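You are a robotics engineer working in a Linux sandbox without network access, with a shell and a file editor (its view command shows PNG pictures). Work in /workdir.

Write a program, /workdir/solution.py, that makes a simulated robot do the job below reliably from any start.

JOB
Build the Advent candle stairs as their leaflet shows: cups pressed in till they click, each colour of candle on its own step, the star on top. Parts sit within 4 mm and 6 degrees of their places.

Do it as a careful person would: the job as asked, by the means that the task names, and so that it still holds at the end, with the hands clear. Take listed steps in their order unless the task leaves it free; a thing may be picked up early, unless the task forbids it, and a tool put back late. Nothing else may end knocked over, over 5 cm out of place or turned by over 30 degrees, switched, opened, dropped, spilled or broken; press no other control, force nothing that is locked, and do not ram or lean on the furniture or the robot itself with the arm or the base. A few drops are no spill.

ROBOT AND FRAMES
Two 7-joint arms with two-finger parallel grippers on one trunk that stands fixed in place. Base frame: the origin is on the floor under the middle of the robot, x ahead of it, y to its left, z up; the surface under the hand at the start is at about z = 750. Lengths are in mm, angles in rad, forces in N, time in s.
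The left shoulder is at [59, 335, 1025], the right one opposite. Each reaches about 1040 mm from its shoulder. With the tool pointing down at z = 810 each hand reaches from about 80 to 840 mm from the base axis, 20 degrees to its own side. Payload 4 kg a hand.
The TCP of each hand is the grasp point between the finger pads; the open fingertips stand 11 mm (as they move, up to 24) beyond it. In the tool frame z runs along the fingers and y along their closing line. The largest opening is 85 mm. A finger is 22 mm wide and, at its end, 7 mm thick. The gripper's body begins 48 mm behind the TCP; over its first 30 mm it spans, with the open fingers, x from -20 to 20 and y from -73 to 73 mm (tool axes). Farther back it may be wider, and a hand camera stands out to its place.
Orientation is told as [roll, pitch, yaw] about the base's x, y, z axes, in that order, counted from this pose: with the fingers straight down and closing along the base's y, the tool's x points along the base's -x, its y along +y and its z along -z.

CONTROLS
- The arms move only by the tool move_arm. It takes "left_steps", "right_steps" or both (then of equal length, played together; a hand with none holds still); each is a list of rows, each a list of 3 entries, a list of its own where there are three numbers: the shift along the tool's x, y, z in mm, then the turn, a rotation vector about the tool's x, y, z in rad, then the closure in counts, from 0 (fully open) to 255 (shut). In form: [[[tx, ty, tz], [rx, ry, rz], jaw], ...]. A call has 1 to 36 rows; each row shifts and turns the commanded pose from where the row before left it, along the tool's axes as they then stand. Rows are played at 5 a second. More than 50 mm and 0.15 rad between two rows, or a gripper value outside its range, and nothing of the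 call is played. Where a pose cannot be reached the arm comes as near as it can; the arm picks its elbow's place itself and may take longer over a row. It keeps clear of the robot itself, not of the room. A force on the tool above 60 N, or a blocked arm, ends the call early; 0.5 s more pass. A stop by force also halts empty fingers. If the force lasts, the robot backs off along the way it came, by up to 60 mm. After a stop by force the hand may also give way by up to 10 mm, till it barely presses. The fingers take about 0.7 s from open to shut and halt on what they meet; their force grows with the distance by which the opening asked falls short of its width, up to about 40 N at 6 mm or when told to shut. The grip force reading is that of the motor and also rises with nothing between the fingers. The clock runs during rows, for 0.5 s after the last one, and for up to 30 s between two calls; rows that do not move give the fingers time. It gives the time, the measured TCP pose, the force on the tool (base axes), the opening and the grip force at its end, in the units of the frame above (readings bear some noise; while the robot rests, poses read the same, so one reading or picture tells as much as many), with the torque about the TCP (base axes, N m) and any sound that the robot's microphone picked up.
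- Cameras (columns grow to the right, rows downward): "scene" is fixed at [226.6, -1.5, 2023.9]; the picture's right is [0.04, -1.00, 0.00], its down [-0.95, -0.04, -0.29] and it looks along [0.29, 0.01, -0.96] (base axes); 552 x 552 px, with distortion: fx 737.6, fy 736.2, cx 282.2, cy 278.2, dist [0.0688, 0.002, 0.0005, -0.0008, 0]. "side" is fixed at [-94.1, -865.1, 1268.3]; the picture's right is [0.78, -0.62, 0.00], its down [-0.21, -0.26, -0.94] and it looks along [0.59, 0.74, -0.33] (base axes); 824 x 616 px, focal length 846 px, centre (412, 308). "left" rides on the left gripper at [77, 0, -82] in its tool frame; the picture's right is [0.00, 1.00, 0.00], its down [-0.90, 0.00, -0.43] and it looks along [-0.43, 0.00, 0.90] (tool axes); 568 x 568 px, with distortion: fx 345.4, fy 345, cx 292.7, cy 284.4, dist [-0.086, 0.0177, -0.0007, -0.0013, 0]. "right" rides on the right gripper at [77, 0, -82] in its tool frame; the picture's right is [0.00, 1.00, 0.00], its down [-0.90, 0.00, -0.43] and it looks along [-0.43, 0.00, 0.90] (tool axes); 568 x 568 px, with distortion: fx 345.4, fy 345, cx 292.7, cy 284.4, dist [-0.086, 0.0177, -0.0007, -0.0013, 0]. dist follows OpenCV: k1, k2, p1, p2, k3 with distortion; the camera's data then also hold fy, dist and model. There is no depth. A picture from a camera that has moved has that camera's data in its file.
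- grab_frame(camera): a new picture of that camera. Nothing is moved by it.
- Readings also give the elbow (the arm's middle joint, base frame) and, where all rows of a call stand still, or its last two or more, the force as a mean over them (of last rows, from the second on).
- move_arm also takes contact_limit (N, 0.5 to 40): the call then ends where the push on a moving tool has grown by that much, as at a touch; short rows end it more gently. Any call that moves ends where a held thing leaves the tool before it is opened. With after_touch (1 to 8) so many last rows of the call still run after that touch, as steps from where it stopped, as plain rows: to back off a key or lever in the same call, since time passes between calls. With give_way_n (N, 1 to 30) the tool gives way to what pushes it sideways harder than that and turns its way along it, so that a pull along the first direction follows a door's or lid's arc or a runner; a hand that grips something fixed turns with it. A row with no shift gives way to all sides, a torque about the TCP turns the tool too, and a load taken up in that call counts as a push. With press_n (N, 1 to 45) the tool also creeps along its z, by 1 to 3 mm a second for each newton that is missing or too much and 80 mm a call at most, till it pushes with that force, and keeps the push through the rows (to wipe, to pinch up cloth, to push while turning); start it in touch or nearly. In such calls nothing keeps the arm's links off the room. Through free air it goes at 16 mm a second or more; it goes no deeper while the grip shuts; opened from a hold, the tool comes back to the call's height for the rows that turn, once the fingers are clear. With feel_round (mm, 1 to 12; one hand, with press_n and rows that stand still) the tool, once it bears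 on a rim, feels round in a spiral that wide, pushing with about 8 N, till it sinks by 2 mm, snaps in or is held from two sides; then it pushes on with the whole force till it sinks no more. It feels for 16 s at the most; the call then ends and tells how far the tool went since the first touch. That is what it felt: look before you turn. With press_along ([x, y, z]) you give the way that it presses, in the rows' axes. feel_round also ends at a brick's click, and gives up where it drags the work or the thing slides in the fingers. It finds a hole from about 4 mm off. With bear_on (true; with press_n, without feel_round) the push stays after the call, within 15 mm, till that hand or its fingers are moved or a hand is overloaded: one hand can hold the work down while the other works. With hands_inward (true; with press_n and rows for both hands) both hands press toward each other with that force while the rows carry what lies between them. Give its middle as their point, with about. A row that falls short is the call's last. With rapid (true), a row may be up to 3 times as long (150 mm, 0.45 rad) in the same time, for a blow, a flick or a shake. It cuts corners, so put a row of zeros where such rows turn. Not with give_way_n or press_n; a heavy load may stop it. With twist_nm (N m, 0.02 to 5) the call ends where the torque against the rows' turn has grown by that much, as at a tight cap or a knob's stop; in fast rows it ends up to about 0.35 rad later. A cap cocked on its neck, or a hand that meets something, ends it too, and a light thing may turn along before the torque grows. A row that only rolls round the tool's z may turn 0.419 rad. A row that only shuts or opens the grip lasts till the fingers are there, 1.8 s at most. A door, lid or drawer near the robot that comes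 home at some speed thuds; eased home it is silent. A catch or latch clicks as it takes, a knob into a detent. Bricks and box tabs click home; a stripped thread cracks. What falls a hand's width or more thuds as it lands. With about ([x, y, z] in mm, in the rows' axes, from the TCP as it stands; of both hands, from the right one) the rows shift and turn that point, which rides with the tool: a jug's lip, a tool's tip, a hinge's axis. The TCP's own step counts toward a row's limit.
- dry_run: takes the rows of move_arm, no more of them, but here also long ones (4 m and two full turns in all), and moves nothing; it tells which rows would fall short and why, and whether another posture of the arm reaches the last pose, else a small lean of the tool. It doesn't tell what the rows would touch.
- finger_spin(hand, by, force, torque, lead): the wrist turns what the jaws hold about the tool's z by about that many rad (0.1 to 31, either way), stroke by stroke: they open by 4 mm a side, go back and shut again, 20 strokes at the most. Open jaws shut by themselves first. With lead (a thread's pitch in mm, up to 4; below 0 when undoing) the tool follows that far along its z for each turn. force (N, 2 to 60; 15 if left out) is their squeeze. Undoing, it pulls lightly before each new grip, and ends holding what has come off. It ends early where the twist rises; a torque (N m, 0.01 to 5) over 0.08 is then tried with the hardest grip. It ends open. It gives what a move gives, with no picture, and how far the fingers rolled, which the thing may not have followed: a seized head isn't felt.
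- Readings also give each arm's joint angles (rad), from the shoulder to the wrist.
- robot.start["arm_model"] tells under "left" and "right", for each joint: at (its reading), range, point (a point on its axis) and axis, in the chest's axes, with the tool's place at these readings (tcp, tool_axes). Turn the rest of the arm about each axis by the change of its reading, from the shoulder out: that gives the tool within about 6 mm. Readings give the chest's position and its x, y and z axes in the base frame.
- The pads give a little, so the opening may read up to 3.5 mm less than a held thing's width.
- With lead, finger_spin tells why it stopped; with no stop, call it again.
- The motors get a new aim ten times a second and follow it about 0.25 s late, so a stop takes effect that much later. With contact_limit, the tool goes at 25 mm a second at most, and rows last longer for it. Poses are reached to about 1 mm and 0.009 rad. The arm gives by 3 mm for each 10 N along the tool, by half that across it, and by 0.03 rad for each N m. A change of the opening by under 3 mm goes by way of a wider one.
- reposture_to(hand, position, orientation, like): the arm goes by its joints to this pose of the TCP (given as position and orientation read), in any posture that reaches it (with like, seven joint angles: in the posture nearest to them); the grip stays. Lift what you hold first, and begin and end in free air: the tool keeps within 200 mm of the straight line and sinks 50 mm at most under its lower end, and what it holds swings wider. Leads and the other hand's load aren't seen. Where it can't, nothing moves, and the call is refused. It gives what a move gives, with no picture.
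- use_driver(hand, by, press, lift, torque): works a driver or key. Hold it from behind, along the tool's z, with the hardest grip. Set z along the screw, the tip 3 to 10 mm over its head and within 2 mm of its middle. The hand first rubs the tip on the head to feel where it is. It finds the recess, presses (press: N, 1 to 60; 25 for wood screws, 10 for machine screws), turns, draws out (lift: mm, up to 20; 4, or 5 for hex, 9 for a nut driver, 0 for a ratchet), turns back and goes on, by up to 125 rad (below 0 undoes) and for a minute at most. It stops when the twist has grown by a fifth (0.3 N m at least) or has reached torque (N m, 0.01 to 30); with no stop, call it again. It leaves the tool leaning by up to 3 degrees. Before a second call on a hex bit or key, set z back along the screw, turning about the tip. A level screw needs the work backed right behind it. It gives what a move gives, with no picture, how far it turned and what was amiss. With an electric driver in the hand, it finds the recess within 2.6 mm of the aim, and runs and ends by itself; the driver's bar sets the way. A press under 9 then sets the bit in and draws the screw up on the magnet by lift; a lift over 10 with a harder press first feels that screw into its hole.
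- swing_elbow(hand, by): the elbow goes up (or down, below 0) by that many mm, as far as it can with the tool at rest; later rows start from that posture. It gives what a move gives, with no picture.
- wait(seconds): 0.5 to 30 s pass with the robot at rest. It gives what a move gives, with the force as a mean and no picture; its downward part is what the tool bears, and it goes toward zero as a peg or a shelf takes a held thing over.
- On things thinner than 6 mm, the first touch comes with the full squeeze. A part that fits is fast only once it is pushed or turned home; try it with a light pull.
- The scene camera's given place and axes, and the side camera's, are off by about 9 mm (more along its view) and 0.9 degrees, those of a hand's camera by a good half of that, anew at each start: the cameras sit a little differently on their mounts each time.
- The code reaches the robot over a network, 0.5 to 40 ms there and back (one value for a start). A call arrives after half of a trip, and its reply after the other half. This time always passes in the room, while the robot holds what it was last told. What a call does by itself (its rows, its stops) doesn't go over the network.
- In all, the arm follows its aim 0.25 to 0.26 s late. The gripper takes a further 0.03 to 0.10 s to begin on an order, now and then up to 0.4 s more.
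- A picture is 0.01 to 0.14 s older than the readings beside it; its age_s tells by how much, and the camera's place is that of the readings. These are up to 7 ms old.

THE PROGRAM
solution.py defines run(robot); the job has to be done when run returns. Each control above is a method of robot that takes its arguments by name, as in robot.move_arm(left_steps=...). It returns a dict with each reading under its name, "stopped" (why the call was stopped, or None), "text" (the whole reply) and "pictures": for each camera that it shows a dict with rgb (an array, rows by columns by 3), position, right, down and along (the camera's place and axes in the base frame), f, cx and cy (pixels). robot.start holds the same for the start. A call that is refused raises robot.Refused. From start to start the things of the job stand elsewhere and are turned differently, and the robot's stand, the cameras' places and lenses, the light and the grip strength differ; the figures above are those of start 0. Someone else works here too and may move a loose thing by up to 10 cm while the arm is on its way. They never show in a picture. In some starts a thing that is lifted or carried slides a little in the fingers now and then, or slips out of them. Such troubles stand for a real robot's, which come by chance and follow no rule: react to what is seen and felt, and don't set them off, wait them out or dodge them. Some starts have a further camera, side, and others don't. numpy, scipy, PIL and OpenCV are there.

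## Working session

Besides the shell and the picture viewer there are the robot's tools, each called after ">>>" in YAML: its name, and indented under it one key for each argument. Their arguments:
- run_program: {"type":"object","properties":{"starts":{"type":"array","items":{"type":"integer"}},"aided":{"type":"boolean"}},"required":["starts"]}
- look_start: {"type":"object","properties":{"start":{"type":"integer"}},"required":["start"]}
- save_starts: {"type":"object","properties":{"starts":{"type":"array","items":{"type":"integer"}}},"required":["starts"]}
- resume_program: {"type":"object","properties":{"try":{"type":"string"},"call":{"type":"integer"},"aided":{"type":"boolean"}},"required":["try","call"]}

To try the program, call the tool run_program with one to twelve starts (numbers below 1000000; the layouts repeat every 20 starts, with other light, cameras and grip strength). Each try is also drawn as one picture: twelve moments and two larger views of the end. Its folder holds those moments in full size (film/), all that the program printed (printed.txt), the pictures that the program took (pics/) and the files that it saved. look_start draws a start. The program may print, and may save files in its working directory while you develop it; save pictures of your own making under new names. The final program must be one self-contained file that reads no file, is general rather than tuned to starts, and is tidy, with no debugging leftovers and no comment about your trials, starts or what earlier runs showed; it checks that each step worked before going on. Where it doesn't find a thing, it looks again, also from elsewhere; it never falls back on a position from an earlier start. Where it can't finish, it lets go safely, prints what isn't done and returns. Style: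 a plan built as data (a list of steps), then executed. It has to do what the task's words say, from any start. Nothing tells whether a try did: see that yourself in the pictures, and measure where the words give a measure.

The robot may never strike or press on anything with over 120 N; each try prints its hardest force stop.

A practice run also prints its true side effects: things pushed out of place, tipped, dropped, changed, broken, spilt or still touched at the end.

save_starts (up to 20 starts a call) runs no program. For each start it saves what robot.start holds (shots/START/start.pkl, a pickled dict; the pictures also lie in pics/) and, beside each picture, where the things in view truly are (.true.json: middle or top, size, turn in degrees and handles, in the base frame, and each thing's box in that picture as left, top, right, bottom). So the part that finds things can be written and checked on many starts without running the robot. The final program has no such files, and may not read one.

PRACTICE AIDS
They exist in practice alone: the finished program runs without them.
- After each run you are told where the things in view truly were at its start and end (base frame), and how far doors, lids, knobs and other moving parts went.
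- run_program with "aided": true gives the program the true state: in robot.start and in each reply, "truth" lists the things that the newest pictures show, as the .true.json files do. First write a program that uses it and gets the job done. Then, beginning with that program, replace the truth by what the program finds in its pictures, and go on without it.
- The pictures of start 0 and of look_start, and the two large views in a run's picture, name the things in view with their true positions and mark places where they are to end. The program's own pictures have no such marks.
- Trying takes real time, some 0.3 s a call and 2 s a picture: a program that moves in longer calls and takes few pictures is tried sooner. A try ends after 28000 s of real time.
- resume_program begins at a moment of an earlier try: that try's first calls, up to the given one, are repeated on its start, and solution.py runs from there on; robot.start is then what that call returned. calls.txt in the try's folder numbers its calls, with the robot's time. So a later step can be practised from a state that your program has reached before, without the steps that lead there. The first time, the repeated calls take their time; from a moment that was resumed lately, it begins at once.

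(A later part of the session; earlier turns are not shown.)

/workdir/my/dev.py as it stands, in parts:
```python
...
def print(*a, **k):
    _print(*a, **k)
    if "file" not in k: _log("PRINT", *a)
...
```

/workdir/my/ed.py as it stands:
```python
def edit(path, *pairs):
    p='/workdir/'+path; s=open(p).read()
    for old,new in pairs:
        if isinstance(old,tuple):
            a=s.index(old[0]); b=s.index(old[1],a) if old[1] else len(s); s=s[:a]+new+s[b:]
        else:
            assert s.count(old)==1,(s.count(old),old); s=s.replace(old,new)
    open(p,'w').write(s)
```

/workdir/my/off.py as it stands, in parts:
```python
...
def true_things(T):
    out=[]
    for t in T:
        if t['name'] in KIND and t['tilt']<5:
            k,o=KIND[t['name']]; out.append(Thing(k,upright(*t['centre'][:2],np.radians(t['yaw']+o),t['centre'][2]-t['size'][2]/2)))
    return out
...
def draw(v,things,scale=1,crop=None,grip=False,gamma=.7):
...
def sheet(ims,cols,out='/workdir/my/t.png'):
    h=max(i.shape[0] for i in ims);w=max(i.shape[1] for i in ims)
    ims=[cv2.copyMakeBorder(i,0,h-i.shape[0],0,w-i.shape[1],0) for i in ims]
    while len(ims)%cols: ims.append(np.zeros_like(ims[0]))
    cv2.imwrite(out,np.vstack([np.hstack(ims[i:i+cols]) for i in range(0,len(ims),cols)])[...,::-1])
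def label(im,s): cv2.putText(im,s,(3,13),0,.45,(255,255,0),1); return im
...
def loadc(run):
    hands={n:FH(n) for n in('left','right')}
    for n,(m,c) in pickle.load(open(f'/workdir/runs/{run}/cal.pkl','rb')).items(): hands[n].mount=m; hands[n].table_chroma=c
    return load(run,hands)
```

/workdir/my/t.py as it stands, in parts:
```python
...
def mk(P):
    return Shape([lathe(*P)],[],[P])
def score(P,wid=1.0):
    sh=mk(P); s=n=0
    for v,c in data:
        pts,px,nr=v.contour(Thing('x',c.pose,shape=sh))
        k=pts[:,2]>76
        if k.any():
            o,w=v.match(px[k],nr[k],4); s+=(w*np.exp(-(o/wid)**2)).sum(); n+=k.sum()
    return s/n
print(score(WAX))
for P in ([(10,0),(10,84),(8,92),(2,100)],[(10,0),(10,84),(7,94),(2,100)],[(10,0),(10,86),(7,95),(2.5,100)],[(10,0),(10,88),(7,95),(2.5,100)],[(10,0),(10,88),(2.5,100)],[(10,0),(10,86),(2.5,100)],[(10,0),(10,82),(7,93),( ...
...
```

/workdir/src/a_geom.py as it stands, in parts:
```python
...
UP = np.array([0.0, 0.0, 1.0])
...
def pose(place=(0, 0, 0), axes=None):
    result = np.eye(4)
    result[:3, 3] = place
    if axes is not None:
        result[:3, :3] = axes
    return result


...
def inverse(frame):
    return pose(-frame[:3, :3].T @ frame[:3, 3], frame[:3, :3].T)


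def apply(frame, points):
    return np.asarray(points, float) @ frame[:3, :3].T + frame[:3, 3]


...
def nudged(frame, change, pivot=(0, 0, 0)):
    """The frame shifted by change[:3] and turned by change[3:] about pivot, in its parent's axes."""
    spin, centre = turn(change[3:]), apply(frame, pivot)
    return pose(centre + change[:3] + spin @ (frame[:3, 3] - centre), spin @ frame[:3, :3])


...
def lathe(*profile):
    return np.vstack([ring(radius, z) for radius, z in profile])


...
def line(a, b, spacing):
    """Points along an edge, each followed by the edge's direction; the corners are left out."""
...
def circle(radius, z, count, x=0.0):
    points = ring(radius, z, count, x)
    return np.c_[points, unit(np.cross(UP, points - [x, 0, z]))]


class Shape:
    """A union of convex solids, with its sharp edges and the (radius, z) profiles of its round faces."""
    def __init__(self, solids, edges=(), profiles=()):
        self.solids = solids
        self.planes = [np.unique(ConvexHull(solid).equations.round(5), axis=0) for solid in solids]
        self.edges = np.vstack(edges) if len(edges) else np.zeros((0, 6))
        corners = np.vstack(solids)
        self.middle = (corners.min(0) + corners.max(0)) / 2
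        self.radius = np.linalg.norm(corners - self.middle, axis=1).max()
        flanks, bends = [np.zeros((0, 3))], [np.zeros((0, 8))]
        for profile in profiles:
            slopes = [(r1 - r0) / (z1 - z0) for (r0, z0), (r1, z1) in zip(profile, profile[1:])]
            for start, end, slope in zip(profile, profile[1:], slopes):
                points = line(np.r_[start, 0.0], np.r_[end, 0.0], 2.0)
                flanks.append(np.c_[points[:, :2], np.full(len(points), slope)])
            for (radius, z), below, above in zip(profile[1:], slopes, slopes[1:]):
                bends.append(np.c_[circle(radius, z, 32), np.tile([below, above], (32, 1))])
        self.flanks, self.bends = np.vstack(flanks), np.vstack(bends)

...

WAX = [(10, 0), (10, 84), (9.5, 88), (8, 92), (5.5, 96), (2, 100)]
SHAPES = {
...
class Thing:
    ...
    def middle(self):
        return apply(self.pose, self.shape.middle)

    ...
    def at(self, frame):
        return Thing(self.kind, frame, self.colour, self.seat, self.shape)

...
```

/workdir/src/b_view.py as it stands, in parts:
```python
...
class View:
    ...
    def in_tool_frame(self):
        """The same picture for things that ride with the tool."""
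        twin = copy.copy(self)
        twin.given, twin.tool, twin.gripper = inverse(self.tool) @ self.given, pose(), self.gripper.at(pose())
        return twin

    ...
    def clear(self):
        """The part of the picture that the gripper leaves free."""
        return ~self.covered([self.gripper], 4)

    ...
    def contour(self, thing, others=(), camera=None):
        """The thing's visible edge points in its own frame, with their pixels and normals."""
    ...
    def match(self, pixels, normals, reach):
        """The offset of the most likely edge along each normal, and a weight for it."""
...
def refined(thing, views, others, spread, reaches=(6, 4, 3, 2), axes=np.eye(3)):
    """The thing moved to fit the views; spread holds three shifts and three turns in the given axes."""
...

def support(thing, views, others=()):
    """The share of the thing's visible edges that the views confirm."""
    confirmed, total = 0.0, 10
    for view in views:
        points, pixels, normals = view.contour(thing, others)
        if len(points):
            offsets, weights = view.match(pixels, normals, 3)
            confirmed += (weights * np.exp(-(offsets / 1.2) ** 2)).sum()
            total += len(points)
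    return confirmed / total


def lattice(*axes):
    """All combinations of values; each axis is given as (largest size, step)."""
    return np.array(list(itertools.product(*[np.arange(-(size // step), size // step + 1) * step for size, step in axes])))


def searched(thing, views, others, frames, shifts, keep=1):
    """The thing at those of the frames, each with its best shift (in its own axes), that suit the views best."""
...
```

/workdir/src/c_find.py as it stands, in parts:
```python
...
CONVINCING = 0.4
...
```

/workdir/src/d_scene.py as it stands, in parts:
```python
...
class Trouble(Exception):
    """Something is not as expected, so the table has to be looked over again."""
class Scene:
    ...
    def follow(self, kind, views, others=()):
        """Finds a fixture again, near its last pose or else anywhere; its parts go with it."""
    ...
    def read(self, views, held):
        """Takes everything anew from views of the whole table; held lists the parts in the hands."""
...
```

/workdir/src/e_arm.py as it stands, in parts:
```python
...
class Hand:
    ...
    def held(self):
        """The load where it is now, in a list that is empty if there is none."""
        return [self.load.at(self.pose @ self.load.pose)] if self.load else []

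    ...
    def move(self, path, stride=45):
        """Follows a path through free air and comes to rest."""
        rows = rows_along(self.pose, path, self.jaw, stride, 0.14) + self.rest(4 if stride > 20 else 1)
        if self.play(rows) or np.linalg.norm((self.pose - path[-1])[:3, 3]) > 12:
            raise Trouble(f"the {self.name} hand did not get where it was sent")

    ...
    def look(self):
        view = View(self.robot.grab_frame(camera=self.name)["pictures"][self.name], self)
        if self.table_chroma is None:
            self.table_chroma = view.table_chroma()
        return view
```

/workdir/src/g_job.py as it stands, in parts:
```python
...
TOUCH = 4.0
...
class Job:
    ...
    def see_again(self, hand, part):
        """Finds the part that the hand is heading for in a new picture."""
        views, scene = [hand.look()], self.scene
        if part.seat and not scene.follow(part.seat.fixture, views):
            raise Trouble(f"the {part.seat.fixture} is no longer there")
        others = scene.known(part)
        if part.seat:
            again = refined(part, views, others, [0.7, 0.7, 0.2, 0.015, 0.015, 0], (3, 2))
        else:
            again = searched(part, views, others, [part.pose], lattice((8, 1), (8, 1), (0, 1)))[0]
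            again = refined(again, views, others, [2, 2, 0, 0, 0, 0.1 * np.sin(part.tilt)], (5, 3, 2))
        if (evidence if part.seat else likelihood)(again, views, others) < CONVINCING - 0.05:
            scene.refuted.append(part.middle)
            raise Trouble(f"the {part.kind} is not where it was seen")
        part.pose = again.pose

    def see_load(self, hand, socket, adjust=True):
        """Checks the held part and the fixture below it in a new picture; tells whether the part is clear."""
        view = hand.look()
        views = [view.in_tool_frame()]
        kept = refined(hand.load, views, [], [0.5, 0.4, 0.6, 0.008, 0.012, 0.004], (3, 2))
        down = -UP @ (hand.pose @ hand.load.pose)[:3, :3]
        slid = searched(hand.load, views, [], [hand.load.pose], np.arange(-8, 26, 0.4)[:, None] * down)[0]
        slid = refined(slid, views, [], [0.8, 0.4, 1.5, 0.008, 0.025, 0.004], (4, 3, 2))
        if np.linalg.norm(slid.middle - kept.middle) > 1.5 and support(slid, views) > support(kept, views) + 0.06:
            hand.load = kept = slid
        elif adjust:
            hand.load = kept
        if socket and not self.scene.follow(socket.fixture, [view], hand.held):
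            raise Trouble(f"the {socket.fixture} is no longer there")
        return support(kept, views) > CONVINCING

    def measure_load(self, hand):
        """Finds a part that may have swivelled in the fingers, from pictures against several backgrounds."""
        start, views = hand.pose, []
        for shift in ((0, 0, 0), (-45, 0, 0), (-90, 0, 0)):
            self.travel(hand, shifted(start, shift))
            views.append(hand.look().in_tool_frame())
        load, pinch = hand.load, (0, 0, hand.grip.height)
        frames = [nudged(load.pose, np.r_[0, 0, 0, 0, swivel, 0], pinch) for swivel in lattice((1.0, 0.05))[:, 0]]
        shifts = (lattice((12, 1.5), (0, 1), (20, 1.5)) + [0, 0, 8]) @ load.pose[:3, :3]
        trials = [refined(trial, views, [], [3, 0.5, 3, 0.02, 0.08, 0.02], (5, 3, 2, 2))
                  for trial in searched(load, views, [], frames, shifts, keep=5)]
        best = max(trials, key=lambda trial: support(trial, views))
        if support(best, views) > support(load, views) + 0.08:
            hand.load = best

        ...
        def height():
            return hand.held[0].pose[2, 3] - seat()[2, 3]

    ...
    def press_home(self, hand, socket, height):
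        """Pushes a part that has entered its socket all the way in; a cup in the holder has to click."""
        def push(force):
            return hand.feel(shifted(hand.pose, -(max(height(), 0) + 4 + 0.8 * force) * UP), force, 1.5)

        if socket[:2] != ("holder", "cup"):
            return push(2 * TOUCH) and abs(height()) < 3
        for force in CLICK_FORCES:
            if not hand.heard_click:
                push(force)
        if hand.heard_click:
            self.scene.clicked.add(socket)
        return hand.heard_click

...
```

View /workdir/my/t.png

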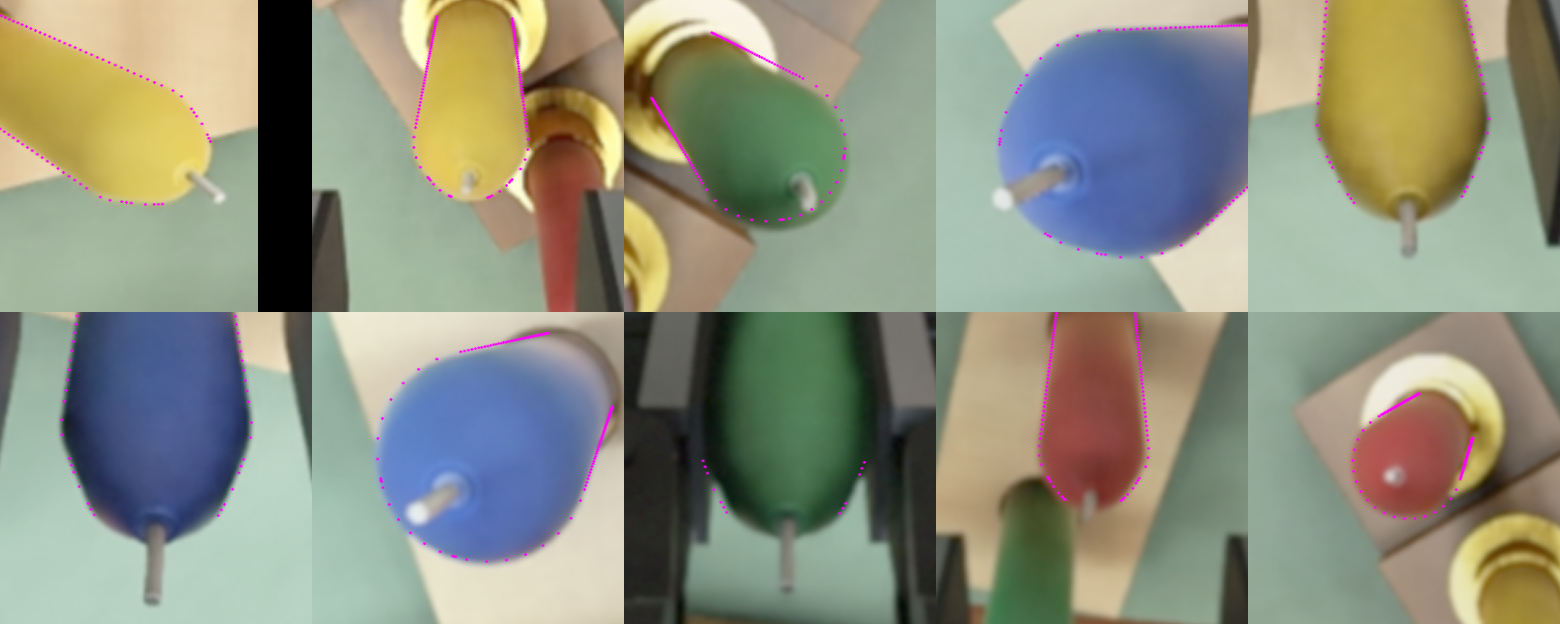

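```bash
cd /workdir; python3 - <<'E'
s=open('my/t.py').read()
a=s.index('print(score(WAX))'); b=s.index('ims=[]')
s=s[:a]+'''
x=np.array([85.5,5.6,97.,2.2])
def prof(x): return [(10,0),(10,x[0]),(x[1],x[2]),(x[3],100)]
f=lambda x:score(prof(x),1.3)
cur=f(x); print(cur)
for st in (1,.5,.5,.25):
    for i in range(4):
        for sg in (1,-1):
            for _ in range(4):
                y=x.copy(); y[i]+=sg*st*(1 if i%2==0 else .5); s=f(y)
                if s>cur: x,cur=y,s
                else: break
    print(x,cur)
P=prof(x)
'''+s[b:]
s=s.replace("return Shape([lathe(*P)],[],[P])","return Shape([lathe(*P)],[circle(P[-1][0],100,16)],[P])")
open('my/t.py','w').write(s)
exec(open('my/ed.py').read())
edit('src/a_geom.py',("line(np.r_[start, 0.0], np.r_[end, 0.0], 2.0)","line(np.r_[start, 0.0], np.r_[end, 0.0], 0.8 if slope else 2.0)"),
 ("bends.append(np.c_[circle(radius, z, 32), np.tile([below, above], (32, 1))])","bends.append(np.c_[circle(radius, z, 48), np.tile([below, above], (48, 1))])"))
E
time python3 my/t.py
```

```text
123
0.4375926483005275
[86.5  6.1 96.   0.7] 0.5217628627759177
[86.5   6.35 95.5   0.7 ] 0.5326642857090117
[86.5  6.6 95.   0.7] 0.5439964787344721
[86.25  6.72 94.75  0.7 ] 0.5527426655232971
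real	0m25.345s
user	0m16.499s
sys	0m9.055s
```

View /workdir/my/t.png

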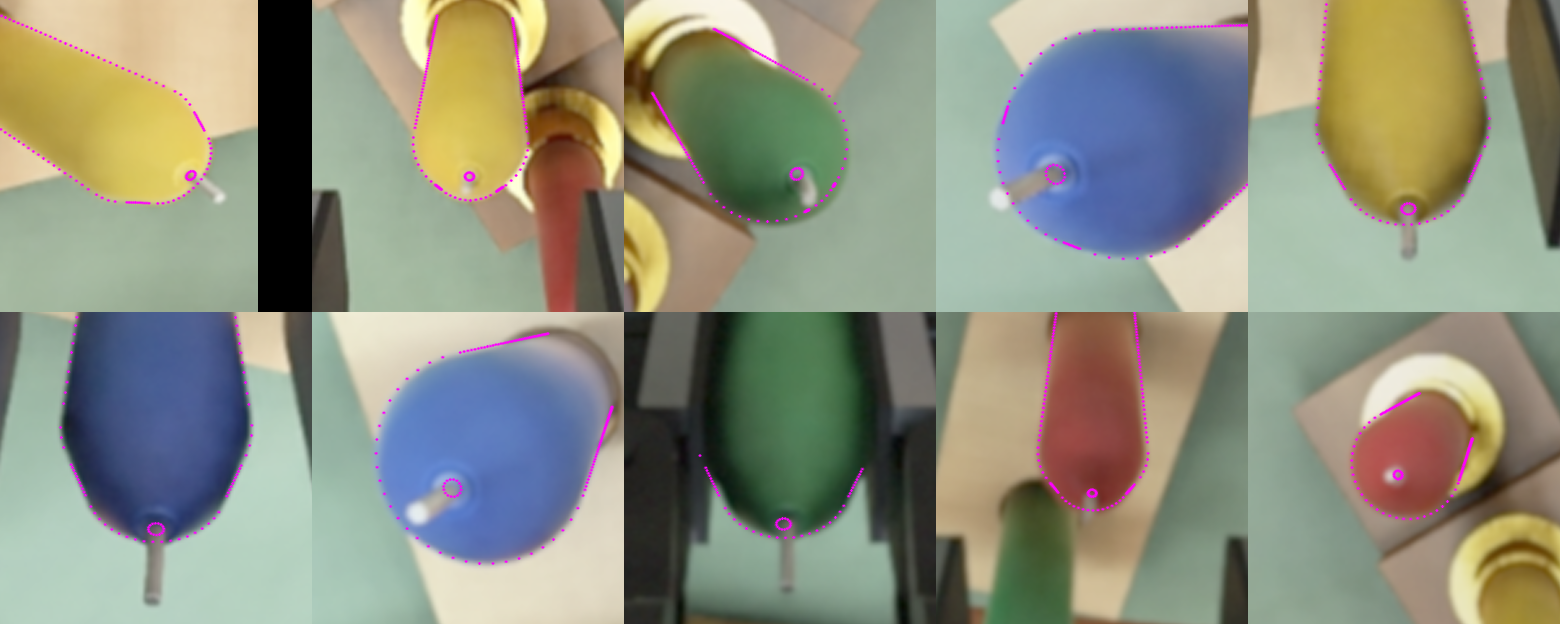

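```bash
cd /workdir; python3 - <<'E'
exec(open('my/ed.py').read())
edit('src/a_geom.py',("WAX = [(10, 0), (10, 84), (9.5, 88), (8, 92), (5.5, 96), (2, 100)]","WAX = [(10, 0), (10, 86), (6.6, 95), (2, 100)]"))
E
cat > my/t.py <<'E'
exec(open('/workdir/my/off.py').read())
rng=np.random.default_rng(0)
res={}
for run in ('007_start31','007_start32','007_start33','007_start38','006_start20'):
    hands,V=loadc(run)
    for i,v in enumerate(V):
        if v.tag!='see_load': continue
        T=[t for t in v.truth if t['name'] in('advent candle','candle cup','wooden star') and t['tilt']<3]
        t=min(T,key=lambda t:np.linalg.norm(np.array(t['centre'])-apply(v.tool,(0,0,25))))
        if np.linalg.norm(np.array(t['centre'])-apply(v.tool,(0,0,25)))>35: continue
        true=true_things([t])[0]; true=true.at(inverse(v.tool)@true.pose)
        views=[v.in_tool_frame()]
        down=-true.pose[:3,2]
        for s in (0,4,10):
            load=true.at(nudged(true.pose,np.r_[-s*down+rng.normal(0,.4,3),rng.normal(0,.006,3)],true.shape.middle))
            kept=refined(load,views,[],[0.5,0.4,0.6,0.008,0.012,0.004],(3,2))
            slid=searched(load,views,[],[load.pose],np.arange(-8,26,0.4)[:,None]*[0,0,-1])[0]
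            slid=refined(slid,views,[],[0.8,0.4,1.5,0.008,0.025,0.004],(4,3,2))
            a,b=support(kept,views),support(slid,views)
            far=np.linalg.norm(slid.middle-kept.middle)>1.5
            best=slid if far and b>a+.06 else kept
            e=(inverse(true.pose)@best.pose)[:3,3]
            res.setdefault((true.kind,s),[]).append((*e,a,b,far))
            if abs(e[2])>2 or np.hypot(*e[:2])>2: print(run,i,true.kind,s,e,round(a,2),round(b,2))
for k,r in res.items():
    r=np.array(r); print(k,len(r),'rms',np.sqrt((r[:,:3]**2).mean(0)),'kept',np.percentile(r[:,3],[0,10,50,100]),'gain',np.percentile((r[:,4]-r[:,3])*r[:,5],[0,10,50,100]))
E
time python3 my/t.py
```

```text
007_start31 33 cup 4 [ 0.15 -0.42  2.16] 0.36 0.68
007_start31 33 cup 10 [ 0.1  -0.42  2.2 ] 0.17 0.69
007_start31 42 candle 4 [-0.51  2.6   1.69] 0.5 0.74
007_start31 42 candle 10 [-0.53  2.55  1.85] 0.29 0.73
007_start31 43 candle 4 [ 0.16 -1.13  3.24] 0.59 0.66
007_start31 43 candle 10 [-0.13  0.98  2.45] 0.28 0.66
007_start31 48 candle 4 [-0.12 -0.23  4.  ] 0.48 0.48
007_start31 48 candle 10 [-0.29  0.06 -4.97] 0.32 0.47
007_start31 52 candle 4 [-0.45  0.4   4.43] 0.53 0.53
007_start31 53 candle 4 [-0.1   0.83  3.43] 0.46 0.46
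007_start31 57 candle 4 [-0.14  1.31  3.95] 0.51 0.53
007_start31 57 candle 10 [0.3  2.13 1.14] 0.33 0.76
007_start31 58 candle 0 [-0.77 -1.33  3.18] 0.37 0.57
007_start31 58 candle 10 [1.21 1.16 2.37] 0.31 0.65
007_start31 59 candle 10 [-0.7  -0.24  2.24] 0.38 0.5
007_start31 63 star 4 [0.05 0.47 3.62] 0.39 0.4
007_start31 64 star 10 [-0.22  0.42  9.55] 0.33 0.34
007_start31 65 star 4 [0.72 0.38 4.34] 0.24 0.27
007_start31 65 star 10 [ 0.59 -0.12 10.13] 0.26 0.27Traceback (most recent call last):
  File "/workdir/my/t.py", line 5, in <module>
    hands,V=loadc(run)
            ~~~~~^^^^^
  File "<string>", line 69, in loadc
TypeError: 'Thing' object is not callable

real	0m6.699s
user	0m5.861s
sys	0m1.035s
```

```bash
cd /workdir; sed -i 's/load=true.at/ld=true.at/; s/refined(load,/refined(ld,/; s/searched(load,views,\[\],\[load.pose\]/searched(ld,views,[],[ld.pose]/' my/t.py; sed -i 's/e=(inverse(true.pose)@best.pose)\[:3,3\]/e=apply(inverse(true.pose),best.middle)-true.shape.middle/' my/t.py; python3 my/t.py | tail -60; cat > my/t2.py <<'E'
exec(open('/workdir/my/off.py').read())
hands,V=loadc('007_start31')
ims=[]
for i in (33,42,43,48,52,58,63,64):
    v=V[i]
    T=[t for t in v.truth if t['name'] in('advent candle','candle cup','wooden star') and t['tilt']<3]
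    t=min(T,key=lambda t:np.linalg.norm(np.array(t['centre'])-apply(v.tool,(0,0,25))))
    ims.append(label(draw(v,true_things([t]),1.7,(170,210,430,510)),f'{i} {t["tilt"]}'))
sheet(ims,4)
E
python3 my/t2.py
```

```text
007_start31 33 cup 4 [ 0.09 -0.21  2.16] 0.36 0.68
007_start31 33 cup 10 [ 0.06 -0.19  2.2 ] 0.17 0.69
007_start31 43 candle 4 [ 0.36 -1.05  3.24] 0.59 0.66
007_start31 43 candle 10 [0.17 0.28 2.44] 0.28 0.66
007_start31 48 candle 4 [ 0.2  -0.05  4.  ] 0.48 0.48
007_start31 48 candle 10 [-0.39 -0.21 -4.97] 0.32 0.47
007_start31 52 candle 4 [-0.4  -0.28  4.43] 0.53 0.53
007_start31 53 candle 4 [0.13 0.55 3.43] 0.46 0.46
007_start31 57 candle 4 [-0.47  0.54  3.94] 0.51 0.53
007_start31 58 candle 0 [-0.59 -1.18  3.18] 0.37 0.57
007_start31 58 candle 10 [0.56 0.41 2.36] 0.31 0.65
007_start31 59 candle 10 [ 0.12 -0.23  2.24] 0.38 0.5
007_start31 63 star 4 [0.34 0.35 3.62] 0.39 0.4
007_start31 64 star 10 [0.03 0.75 9.55] 0.33 0.34
007_start31 65 star 4 [ 0.92 -0.12  4.33] 0.24 0.27
007_start31 65 star 10 [ 0.43  0.07 10.13] 0.26 0.27
007_start32 19 cup 0 [  0.47  -0.2  -17.64] 0.21 0.36
007_start32 19 cup 4 [-0.32  0.5   4.12] 0.42 0.4
007_start32 19 cup 10 [-0.01  0.45  2.11] 0.4 0.61
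007_start32 20 cup 4 [-0.11  0.01  3.22] 0.48 0.54
007_start32 34 candle 4 [-0.35  0.49  4.23] 0.46 0.42
007_start32 35 candle 0 [ 0.12  0.43 -2.19] 0.48 0.55
007_start32 37 candle 4 [ 0.01 -0.08  3.26] 0.56 0.6
007_start32 38 candle 0 [ 0.2   0.28 -3.22] 0.43 0.54
007_start32 38 candle 4 [ 0.03 -0.11  3.81] 0.51 0.55
007_start32 38 candle 10 [  0.09   0.42 -10.76] 0.36 0.43
007_start32 40 candle 4 [-0.53  0.01  2.94] 0.55 0.59
007_start32 53 candle 4 [-0.04  0.24 -3.17] 0.22 0.49
007_start33 52 cup 4 [-0.47 -0.94  3.56] 0.32 0.34
007_start33 56 candle 10 [0.02 0.37 2.19] 0.34 0.51
007_start33 57 candle 10 [  0.05   0.46 -10.69] 0.3 0.43
007_start33 61 candle 4 [ 0.06 -0.12 -2.04] 0.17 0.63
007_start33 62 candle 0 [-0.29  0.17 -2.65] 0.43 0.57
007_start33 62 candle 4 [ 0.2  -0.24  2.95] 0.51 0.57
007_start33 62 candle 10 [-0.35  0.2  -2.72] 0.29 0.57
007_start33 66 candle 10 [0.65 0.42 2.54] 0.35 0.48
007_start33 67 candle 0 [ 0.61 -0.02 -2.69] 0.34 0.45
007_start33 67 candle 10 [ 0.69 -0.27  3.97] 0.38 0.46
007_start33 77 star 4 [-0.17 -0.09  3.71] 0.29 0.25
007_start33 77 star 10 [-0.23 -0.    8.51] 0.29 0.36
007_start38 20 cup 4 [-0.13 -0.04  4.44] 0.28 0.26
007_start38 24 cup 0 [-0.13  0.53  2.02] 0.29 0.52
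007_start38 24 cup 10 [-0.31  0.54  2.12] 0.13 0.48
007_start38 37 cup 10 [ 0.34  0.27 -2.16] 0.09 0.39
007_start38 38 cup 0 [ 0.13 -0.51 -3.52] 0.23 0.31
007_start38 38 cup 4 [-0.43  0.21 -2.04] 0.13 0.4
007_start38 47 candle 4 [ 0.49 -0.33  4.49] 0.41 0.34
007_start38 52 candle 4 [ 0.18  0.13 -2.65] 0.3 0.51
007_start38 53 candle 10 [ 0.68  0.09 -5.74] 0.23 0.53
007_start38 57 candle 4 [-0.36  0.17  4.18] 0.36 0.41
007_start38 61 candle 4 [0.49 0.29 3.84] 0.37 0.34
007_start38 65 candle 4 [-0.15  0.48  3.85] 0.51 0.54
007_start38 66 candle 4 [-0.6  -0.08  4.71] 0.46 0.5
007_start38 71 star 10 [-0.03 -0.54 10.39] 0.38 0.39Traceback (most recent call last):
  File "/workdir/my/t.py", line 5, in <module>
    hands,V=loadc(run)
            ~~~~~^^^^^
  File "<string>", line 68, in loadc
FileNotFoundError: [Errno 2] No such file or directory: '/workdir/runs/006_start20/cal.pkl'
```

View /workdir/my/t.png

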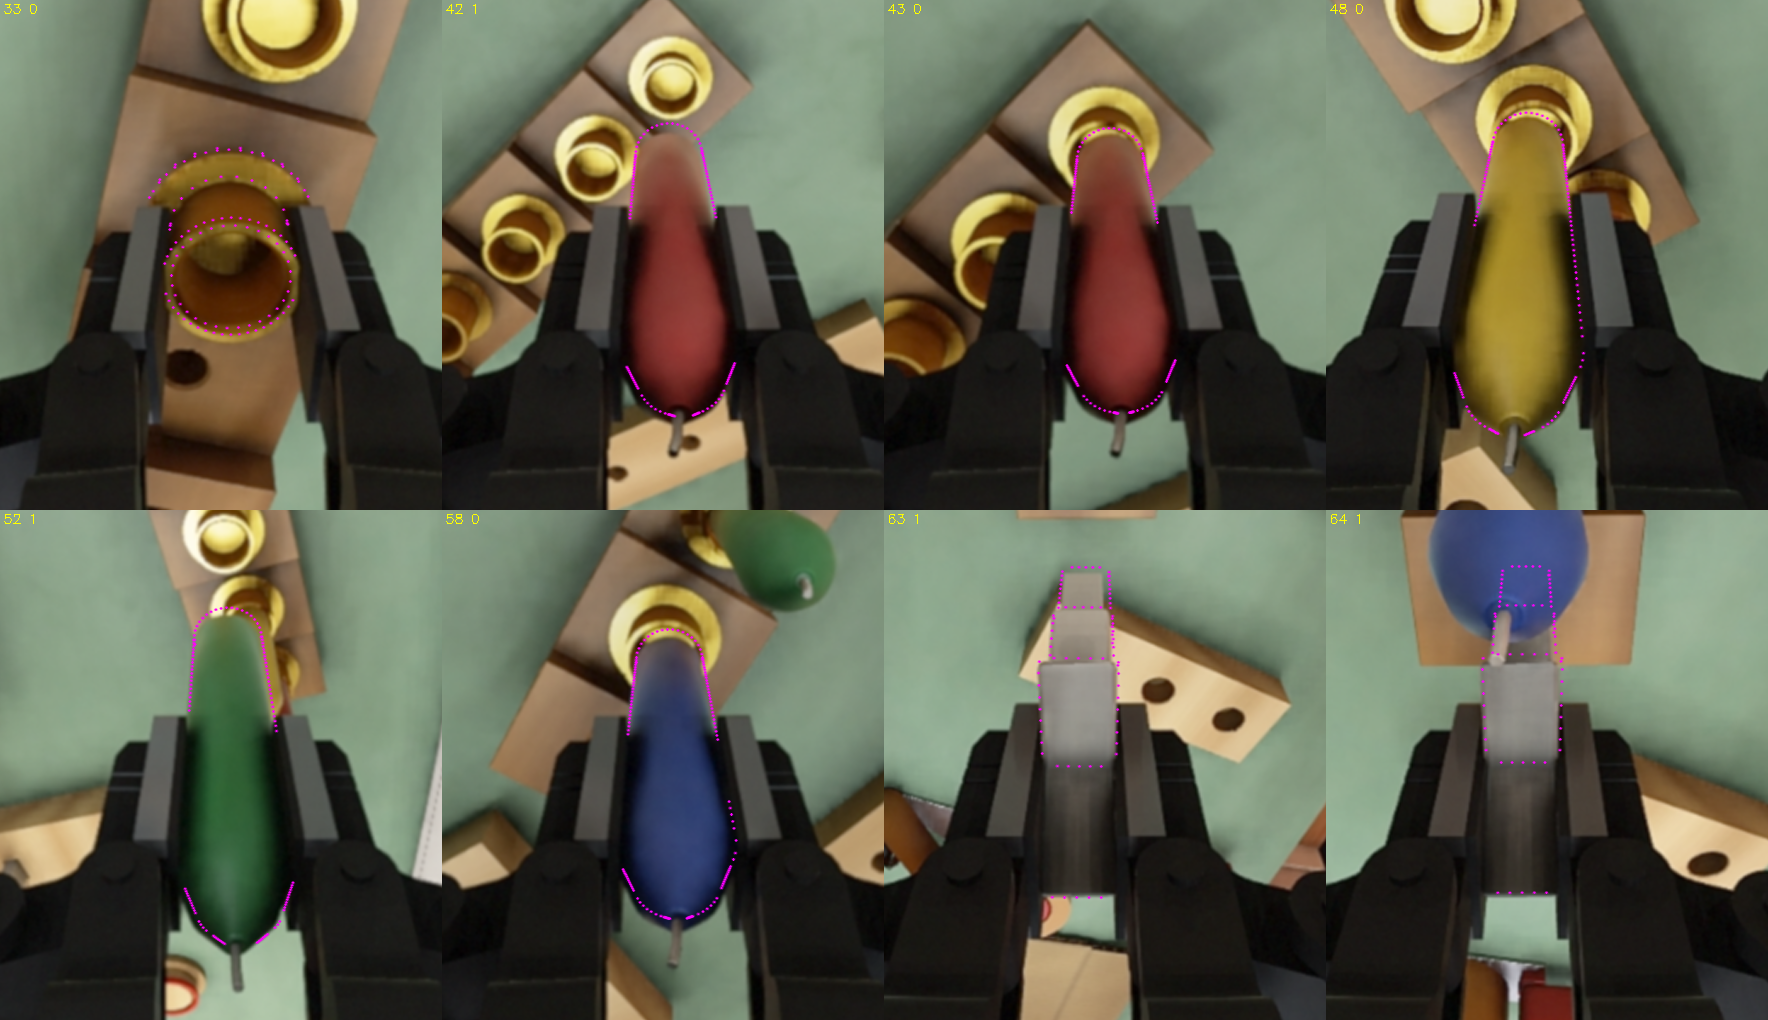

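```bash
cd /workdir; python3 - <<'E'
exec(open('my/ed.py').read())
edit('src/b_view.py',(('def support(','def lattice('),'''def support(thing, views, others=(), shift=None):
    """The share of the thing's visible edges that the views confirm, or of those that a shift would move."""
    confirmed, total = 0.0, 10
    for view in views:
        points, pixels, normals = view.contour(thing, others)
        if len(points):
            offsets, weights = view.match(pixels, normals, 3)
            telling = np.ones(len(points))
            if shift is not None:
                telling = np.abs(((view.pixels(apply(thing.pose, points + shift)) - pixels) * normals).sum(1))
            confirmed += (telling * weights * np.exp(-(offsets / 1.2) ** 2)).sum()
            total += telling.sum()
    return confirmed / total


'''))
E
cat > my/t.py <<'E'
exec(open('/workdir/my/off.py').read())
rng=np.random.default_rng(0)
res={}
for run in ('007_start31','007_start32','007_start33','007_start38'):
    hands,V=loadc(run)
    for i,v in enumerate(V):
        if v.tag!='see_load': continue
        T=[t for t in v.truth if t['name'] in('advent candle','candle cup','wooden star') and t['tilt']<3]
        t=min(T,key=lambda t:np.linalg.norm(np.array(t['centre'])-apply(v.tool,(0,0,25))))
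        if np.linalg.norm(np.array(t['centre'])-apply(v.tool,(0,0,25)))>35: continue
        true=true_things([t])[0]; true=true.at(inverse(v.tool)@true.pose)
        oth=[o.at(inverse(v.tool)@o.pose) for o in true_things([u for u in T if u is not t and u['name']=='advent candle'])]
        views=[v.in_tool_frame()]
        t0=true
        true=max((refined(true.at(true.pose@pose((0,0,dz))),views,oth,[1,1,1,.02,.02,.01],(4,3,2)) for dz in(-1.5,0,1.5)),key=lambda k:support(k,views,oth))
        res.setdefault((true.kind,'truth'),[]).append((*(true.middle-t0.middle),support(true,views,oth),0,0))
        down=-true.pose[:3,2]
        for s in (0,4,10):
            ld=true.at(nudged(true.pose,np.r_[-s*down+rng.normal(0,.4,3),rng.normal(0,.006,3)],true.shape.middle))
            kept=refined(ld,views,oth,[0.5,0.4,0.6,0.008,0.012,0.004],(3,2))
            slid=searched(ld,views,oth,[ld.pose],np.arange(-8,26,0.4)[:,None]*[0,0,-1])[0]
            slid=refined(slid,views,oth,[0.8,0.4,1.5,0.008,0.025,0.004],(4,3,2))
            a,b=support(kept,views,oth,UP),support(slid,views,oth,UP)
            far=np.linalg.norm(slid.middle-kept.middle)>1.5
            best=slid if far and b>a+.1 else kept
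            e=apply(inverse(true.pose),best.middle)-true.shape.middle
            res.setdefault((true.kind,s),[]).append((*e,a,b,far))
            if abs(e[2])>2 or np.hypot(*e[:2])>2: print(run,i,true.kind,s,e,round(a,2),round(b,2),'slid',apply(inverse(true.pose),slid.middle)[2]-true.shape.middle[2])
for k,r in res.items():
    r=np.array(r); print(k,len(r),'rms',np.sqrt((r[:,:3]**2).mean(0)),'kept',np.percentile(r[:,3],[0,10,50,100]),'gain',np.percentile((r[:,4]-r[:,3])*r[:,5],[0,10,50,100]))
E
time python3 my/t.py
```

```text
007_start31 64 star 4 [-0.08  0.43  9.43] 0.08 0.27 slid 9.430661638082782
007_start31 64 star 10 [0.02 0.38 9.55] 0.24 0.25 slid 9.442809181789592
007_start32 19 cup 4 [-1.5   0.51 -7.36] 0.3 0.4 slid -7.360667063689792
007_start32 37 candle 4 [-0.19 -0.16  3.38] 0.33 0.39 slid 0.30987356863850835
007_start32 38 candle 10 [ 0.1   0.34 -3.48] 0.04 0.36 slid -3.4796497804612443
007_start32 40 candle 4 [-0.74 -0.2   3.13] 0.67 0.67 slid 2.911261245461361
007_start32 67 star 4 [ 0.7  -0.6   4.41] 0.24 0.34 slid -1.5979361881371617
007_start33 52 cup 10 [0.4  1.21 9.15] 0.26 0.3 slid -16.887072252862687
007_start33 57 candle 10 [ 0.49 -0.04 10.02] 0.12 0.21 slid -10.855834944595948
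007_start33 67 candle 10 [ 0.31 -0.74  9.92] 0.24 0.25 slid 1.0041038315574013
007_start33 78 star 4 [ 0.32 -0.04  4.71] 0.17 0.19 slid 4.423942345237691
007_start38 53 candle 0 [-0.4  -0.55 -3.42] 0.24 0.34 slid -3.4194861759931356
('cup', 'truth') 34 rms [0.48 0.51 1.15] kept [0.45 0.5  0.61 0.71] gain [ 0.  0. -0.  0.]
('cup', 0) 34 rms [0.17 0.14 0.21] kept [0.39 0.5  0.63 0.72] gain [-0.12  0.    0.    0.  ]
('cup', 4) 34 rms [0.37 0.17 1.34] kept [0.14 0.14 0.19 0.34] gain [0.1  0.21 0.45 0.56]
('cup', 10) 34 rms [0.22 0.25 1.6 ] kept [0.06 0.08 0.11 0.3 ] gain [0.04 0.27 0.51 0.64]
('candle', 'truth') 41 rms [0.6  0.44 0.99] kept [0.44 0.56 0.69 0.79] gain [0. 0. 0. 0.]
('candle', 0) 41 rms [0.2  0.23 0.64] kept [0.24 0.36 0.76 0.84] gain [-0.41  0.    0.    0.1 ]
('candle', 4) 41 rms [0.23 0.33 0.89] kept [0.08 0.12 0.16 0.67] gain [0.   0.23 0.59 0.73]
('candle', 10) 41 rms [0.26 0.27 2.31] kept [0.02 0.06 0.12 0.28] gain [0.01 0.27 0.6  0.8 ]
('star', 'truth') 9 rms [0.72 0.57 1.08] kept [0.48 0.49 0.55 0.64] gain [ 0. -0.  0.  0.]
('star', 0) 9 rms [0.21 0.13 0.17] kept [0.29 0.38 0.41 0.56] gain [0. 0. 0. 0.]
('star', 4) 9 rms [0.35 0.26 3.82] kept [0.08 0.11 0.18 0.24] gain [0.   0.08 0.23 0.37]
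('star', 10) 9 rms [0.44 0.14 3.25] kept [0.05 0.06 0.16 0.28] gain [0.   0.12 0.29 0.51]
real	0m34.995s
user	0m26.430s
sys	0m8.701s
```

```bash
cd /workdir; python3 - <<'E'
exec(open('my/ed.py').read())
edit('src/g_job.py',(('    def see_load(','    def measure_load('),'''    def see_load(self, hand, socket, adjust=True):
        """Checks the held part and the fixture below it in a new picture; tells whether the part is clear."""
        view, load = hand.look(), hand.load
        views = [view.in_tool_frame()]
        others = [part.at(inverse(hand.pose) @ part.pose) for part in self.scene.parts]
        down = -UP @ hand.held[0].pose[:3, :3]
        kept = refined(load, views, others, [0.5, 0.4, 0.6, 0.008, 0.012, 0.004], (3, 2))
        slid = searched(load, views, others, [load.pose], np.arange(-8, 26, 0.4)[:, None] * down)[0]
        slid = refined(slid, views, others, [0.8, 0.4, 1.5, 0.008, 0.025, 0.004], (4, 3, 2))
        gain = support(slid, views, others, down) - support(kept, views, others, down)
        if np.linalg.norm(slid.middle - kept.middle) > 1.5 and gain > (0.12 if adjust else 0.2):
            hand.load = kept = slid
        elif adjust:
            hand.load = kept
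        if socket and not self.scene.follow(socket.fixture, [view], hand.held):
            raise Trouble(f"the {socket.fixture} is no longer there")
        return support(kept, views, others) > CONVINCING

'''),
("again = searched(part, views, others, [part.pose], lattice((8, 1), (8, 1), (0, 1)))[0]","again = searched(part, views, others, [part.pose], lattice((8, 1), (8, 1), (0, 1)) @ part.pose[:3, :3])[0]"),
("return push(2 * TOUCH) and abs(height()) < 3","return push(2 * TOUCH) and -6 < height() < socket.depth / 2"))
E
grep -n "READ\|PRINT\|PLAN\|heard\|^.........     " runs/007_start33/log.txt | cut -c1-330 | head -50
```

```text
2:[  66.1] READ 6 views to #11 cpu 18.6 leaflets 3 {'holder': ([527.0, -17.0], 0.72), 'star block': ([509.0, -213.0], 0.77), 'candle block': ([506.0, 223.0], 0.73), 'cup block': ([388.0, -48.0], 0.82)}
3:[  66.1]      yellow ('star block', 0) t0 0.71; star ('star block', 0) t1 0.65; green ('candle block', 0) t0 0.64; red ('candle block', 1) t0 0.62; blue ('candle block', 2) t0 0.65; cup [650. -78. 768.] t0 0.57; cup [ 491. -327.  768.] t0 0.56; cup [341. -50. 766.] t47 0.56; cup [ 654. -267.  768.] t0 0.54
4:[  66.1] PLAN cup at [649.8  -78.25 768.  ] tilt 0 -> ('holder', 'cup', 0) right cost 9.9 w26/44 h27 lean 7 yaw -2.09->-2.13 cpu 3.2
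15:[ 116.2]    move_arm ['heard: snap']
19:[ 123.7] PLAN cup at [341.38 -49.53 766.14] tilt 47 -> ('holder', 'cup', 1) right cost 10.2 w26/44 h28 lean 15 yaw -0.13->-1.86 cpu 1.7
30:[ 156.1]    move_arm ['heard: snap']
34:[ 163.3] PLAN cup at [ 653.97 -267.3   768.  ] tilt 0 -> ('holder', 'cup', 2) right cost 9.2 w26/44 h27 lean 7 yaw -2.09->-2.13 cpu 2.5
41:[ 179.3] PRINT cup on step 3: the cup has slipped out of the right hand
42:[ 209.8] READ 6 views to #29 cpu 18.5 leaflets 3 {'holder': ([526.0, -17.0], 0.72), 'star block': ([509.0, -213.0], 0.78), 'candle block': ([506.0, 223.0], 0.73), 'cup block': ([388.0, -48.0], 0.82)}
43:[ 209.8]      cup ('holder', 0) t0 0.54; cup ('holder', 1) t0 0.54; yellow ('star block', 0) t0 0.70; star ('star block', 0) t1 0.67; green ('candle block', 0) t0 0.64; red ('candle block', 1) t0 0.63; blue ('candle block', 2) t0 0.64; cup [ 491. -327.  768.] t0 0.56
44:[ 209.8] PLAN cup at [ 490.96 -326.58  768.  ] tilt 0 -> ('holder', 'cup', 2) right cost 8.3 w26/44 h25 lean 0 yaw 1.57->1.54 cpu 4.4
55:[ 265.9]    move_arm ['heard: snap']
59:[ 306.8] READ 6 views to #40 cpu 13.8 leaflets 3 {'holder': ([526.0, -17.0], 0.73), 'star block': ([509.0, -212.0], 0.76), 'candle block': ([506.0, 223.0], 0.73), 'cup block': ([388.0, -48.0], 0.81)}
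60:[ 306.8]      cup ('holder', 0) t0 0.53; cup ('holder', 1) t0 0.53; cup ('holder', 2) t0 0.54; yellow ('star block', 0) t0 0.70; star ('star block', 0) t1 0.66; green ('candle block', 0) t1 0.67; red ('candle block', 1) t0 0.63; blue ('candle block', 2) t0 0.65
61:[ 353.8] READ 14 views to #48 cpu 18.0 leaflets 3 {'holder': ([527.0, -17.0], 0.74), 'star block': ([509.0, -212.0], 0.75), 'candle block': ([506.0, 223.0], 0.72), 'cup block': ([388.0, -48.0], 0.82)}
62:[ 353.8]      cup ('holder', 0) t0 0.56; cup ('holder', 1) t0 0.55; cup ('holder', 2) t0 0.55; yellow ('star block', 0) t0 0.69; star ('star block', 0) t0 0.65; green ('candle block', 0) t1 0.68; red ('candle block', 1) t1 0.62; blue ('candle block', 2) t0 0.65; cup [ 662. -272.  766.] t47 0.55
63:[ 353.8] PLAN cup at [ 662.07 -271.6   766.14] tilt 47 -> ('holder', 'cup', 3) right cost 15.2 w26/44 h31 lean 45 yaw 2.74->-1.60 cpu 0.6
74:[ 406.4]    move_arm ['heard: snap']
78:[ 419.2] PLAN red at [504.74 223.14 807.75] tilt 1 -> ('holder', 'candle', 0) left cost 7.0 w20/36 h70 lean 7 yaw 2.96->2.85 cpu 2.6
92:[ 463.1] PLAN yellow at [ 548.88 -213.07  807.77] tilt 0 -> ('holder', 'candle', 1) right cost 7.6 w20/36 h70 lean 7 yaw -2.36->-2.39 cpu 4.4
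106:[ 507.6] PLAN green at [450.9  217.4  807.84] tilt 1 -> ('holder', 'candle', 2) left cost 7.2 w20/36 h70 lean 7 yaw 1.65->1.80 cpu 4.8
120:[ 542.6] PLAN blue at [560.47 228.37 807.72] tilt 0 -> ('holder', 'candle', 3) left cost 7.9 w20/36 h70 lean 7 yaw 1.91->1.80 cpu 3.1
137:[ 590.8] PLAN star at [ 468.6  -212.22  808.12] tilt 0 -> ('holder', 'star', 4) right cost 6.9 w12/30 h68 lean 7 yaw -1.58->-1.87 cpu 0.6
151:[ 656.5] READ 6 views to #85 cpu 4.6 leaflets 3 {'holder': ([526.0, -17.0], 0.71), 'star block': ([509.0, -212.0], 0.69), 'candle block': ([506.0, 223.0], 0.76), 'cup block': ([388.0, -48.0], 0.83)}
152:[ 656.5]      cup ('holder', 0) t0 0.58; cup ('holder', 1) t0 0.64; cup ('holder', 2) t0 0.58; cup ('holder', 3) t0 0.52; red ('holder', 0) t1 0.62; yellow ('holder', 1) t1 0.67; green ('holder', 2) t1 0.64; blue ('holder', 3) t0 0.68; star ('holder', 4) t0 0.68
153:[ 656.5] PRINT The candle stairs are built.
```

```bash
cd /workdir; cat > my/t2.py <<'E'
exec(open('/workdir/my/off.py').read())
hands,V=loadc('007_start33')
ims=[]
for i in range(35,41):
    v=V[i]
    im=draw(v,[],1); p=v.pixels(np.array([662,-272,765.])); cv2.circle(im,tuple(p.astype(int)),25,(255,0,255),1)
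    ims.append(label(im,f'{i}'))
sheet(ims,3)
E
python3 my/t2.py
```

```text
(no output)
```

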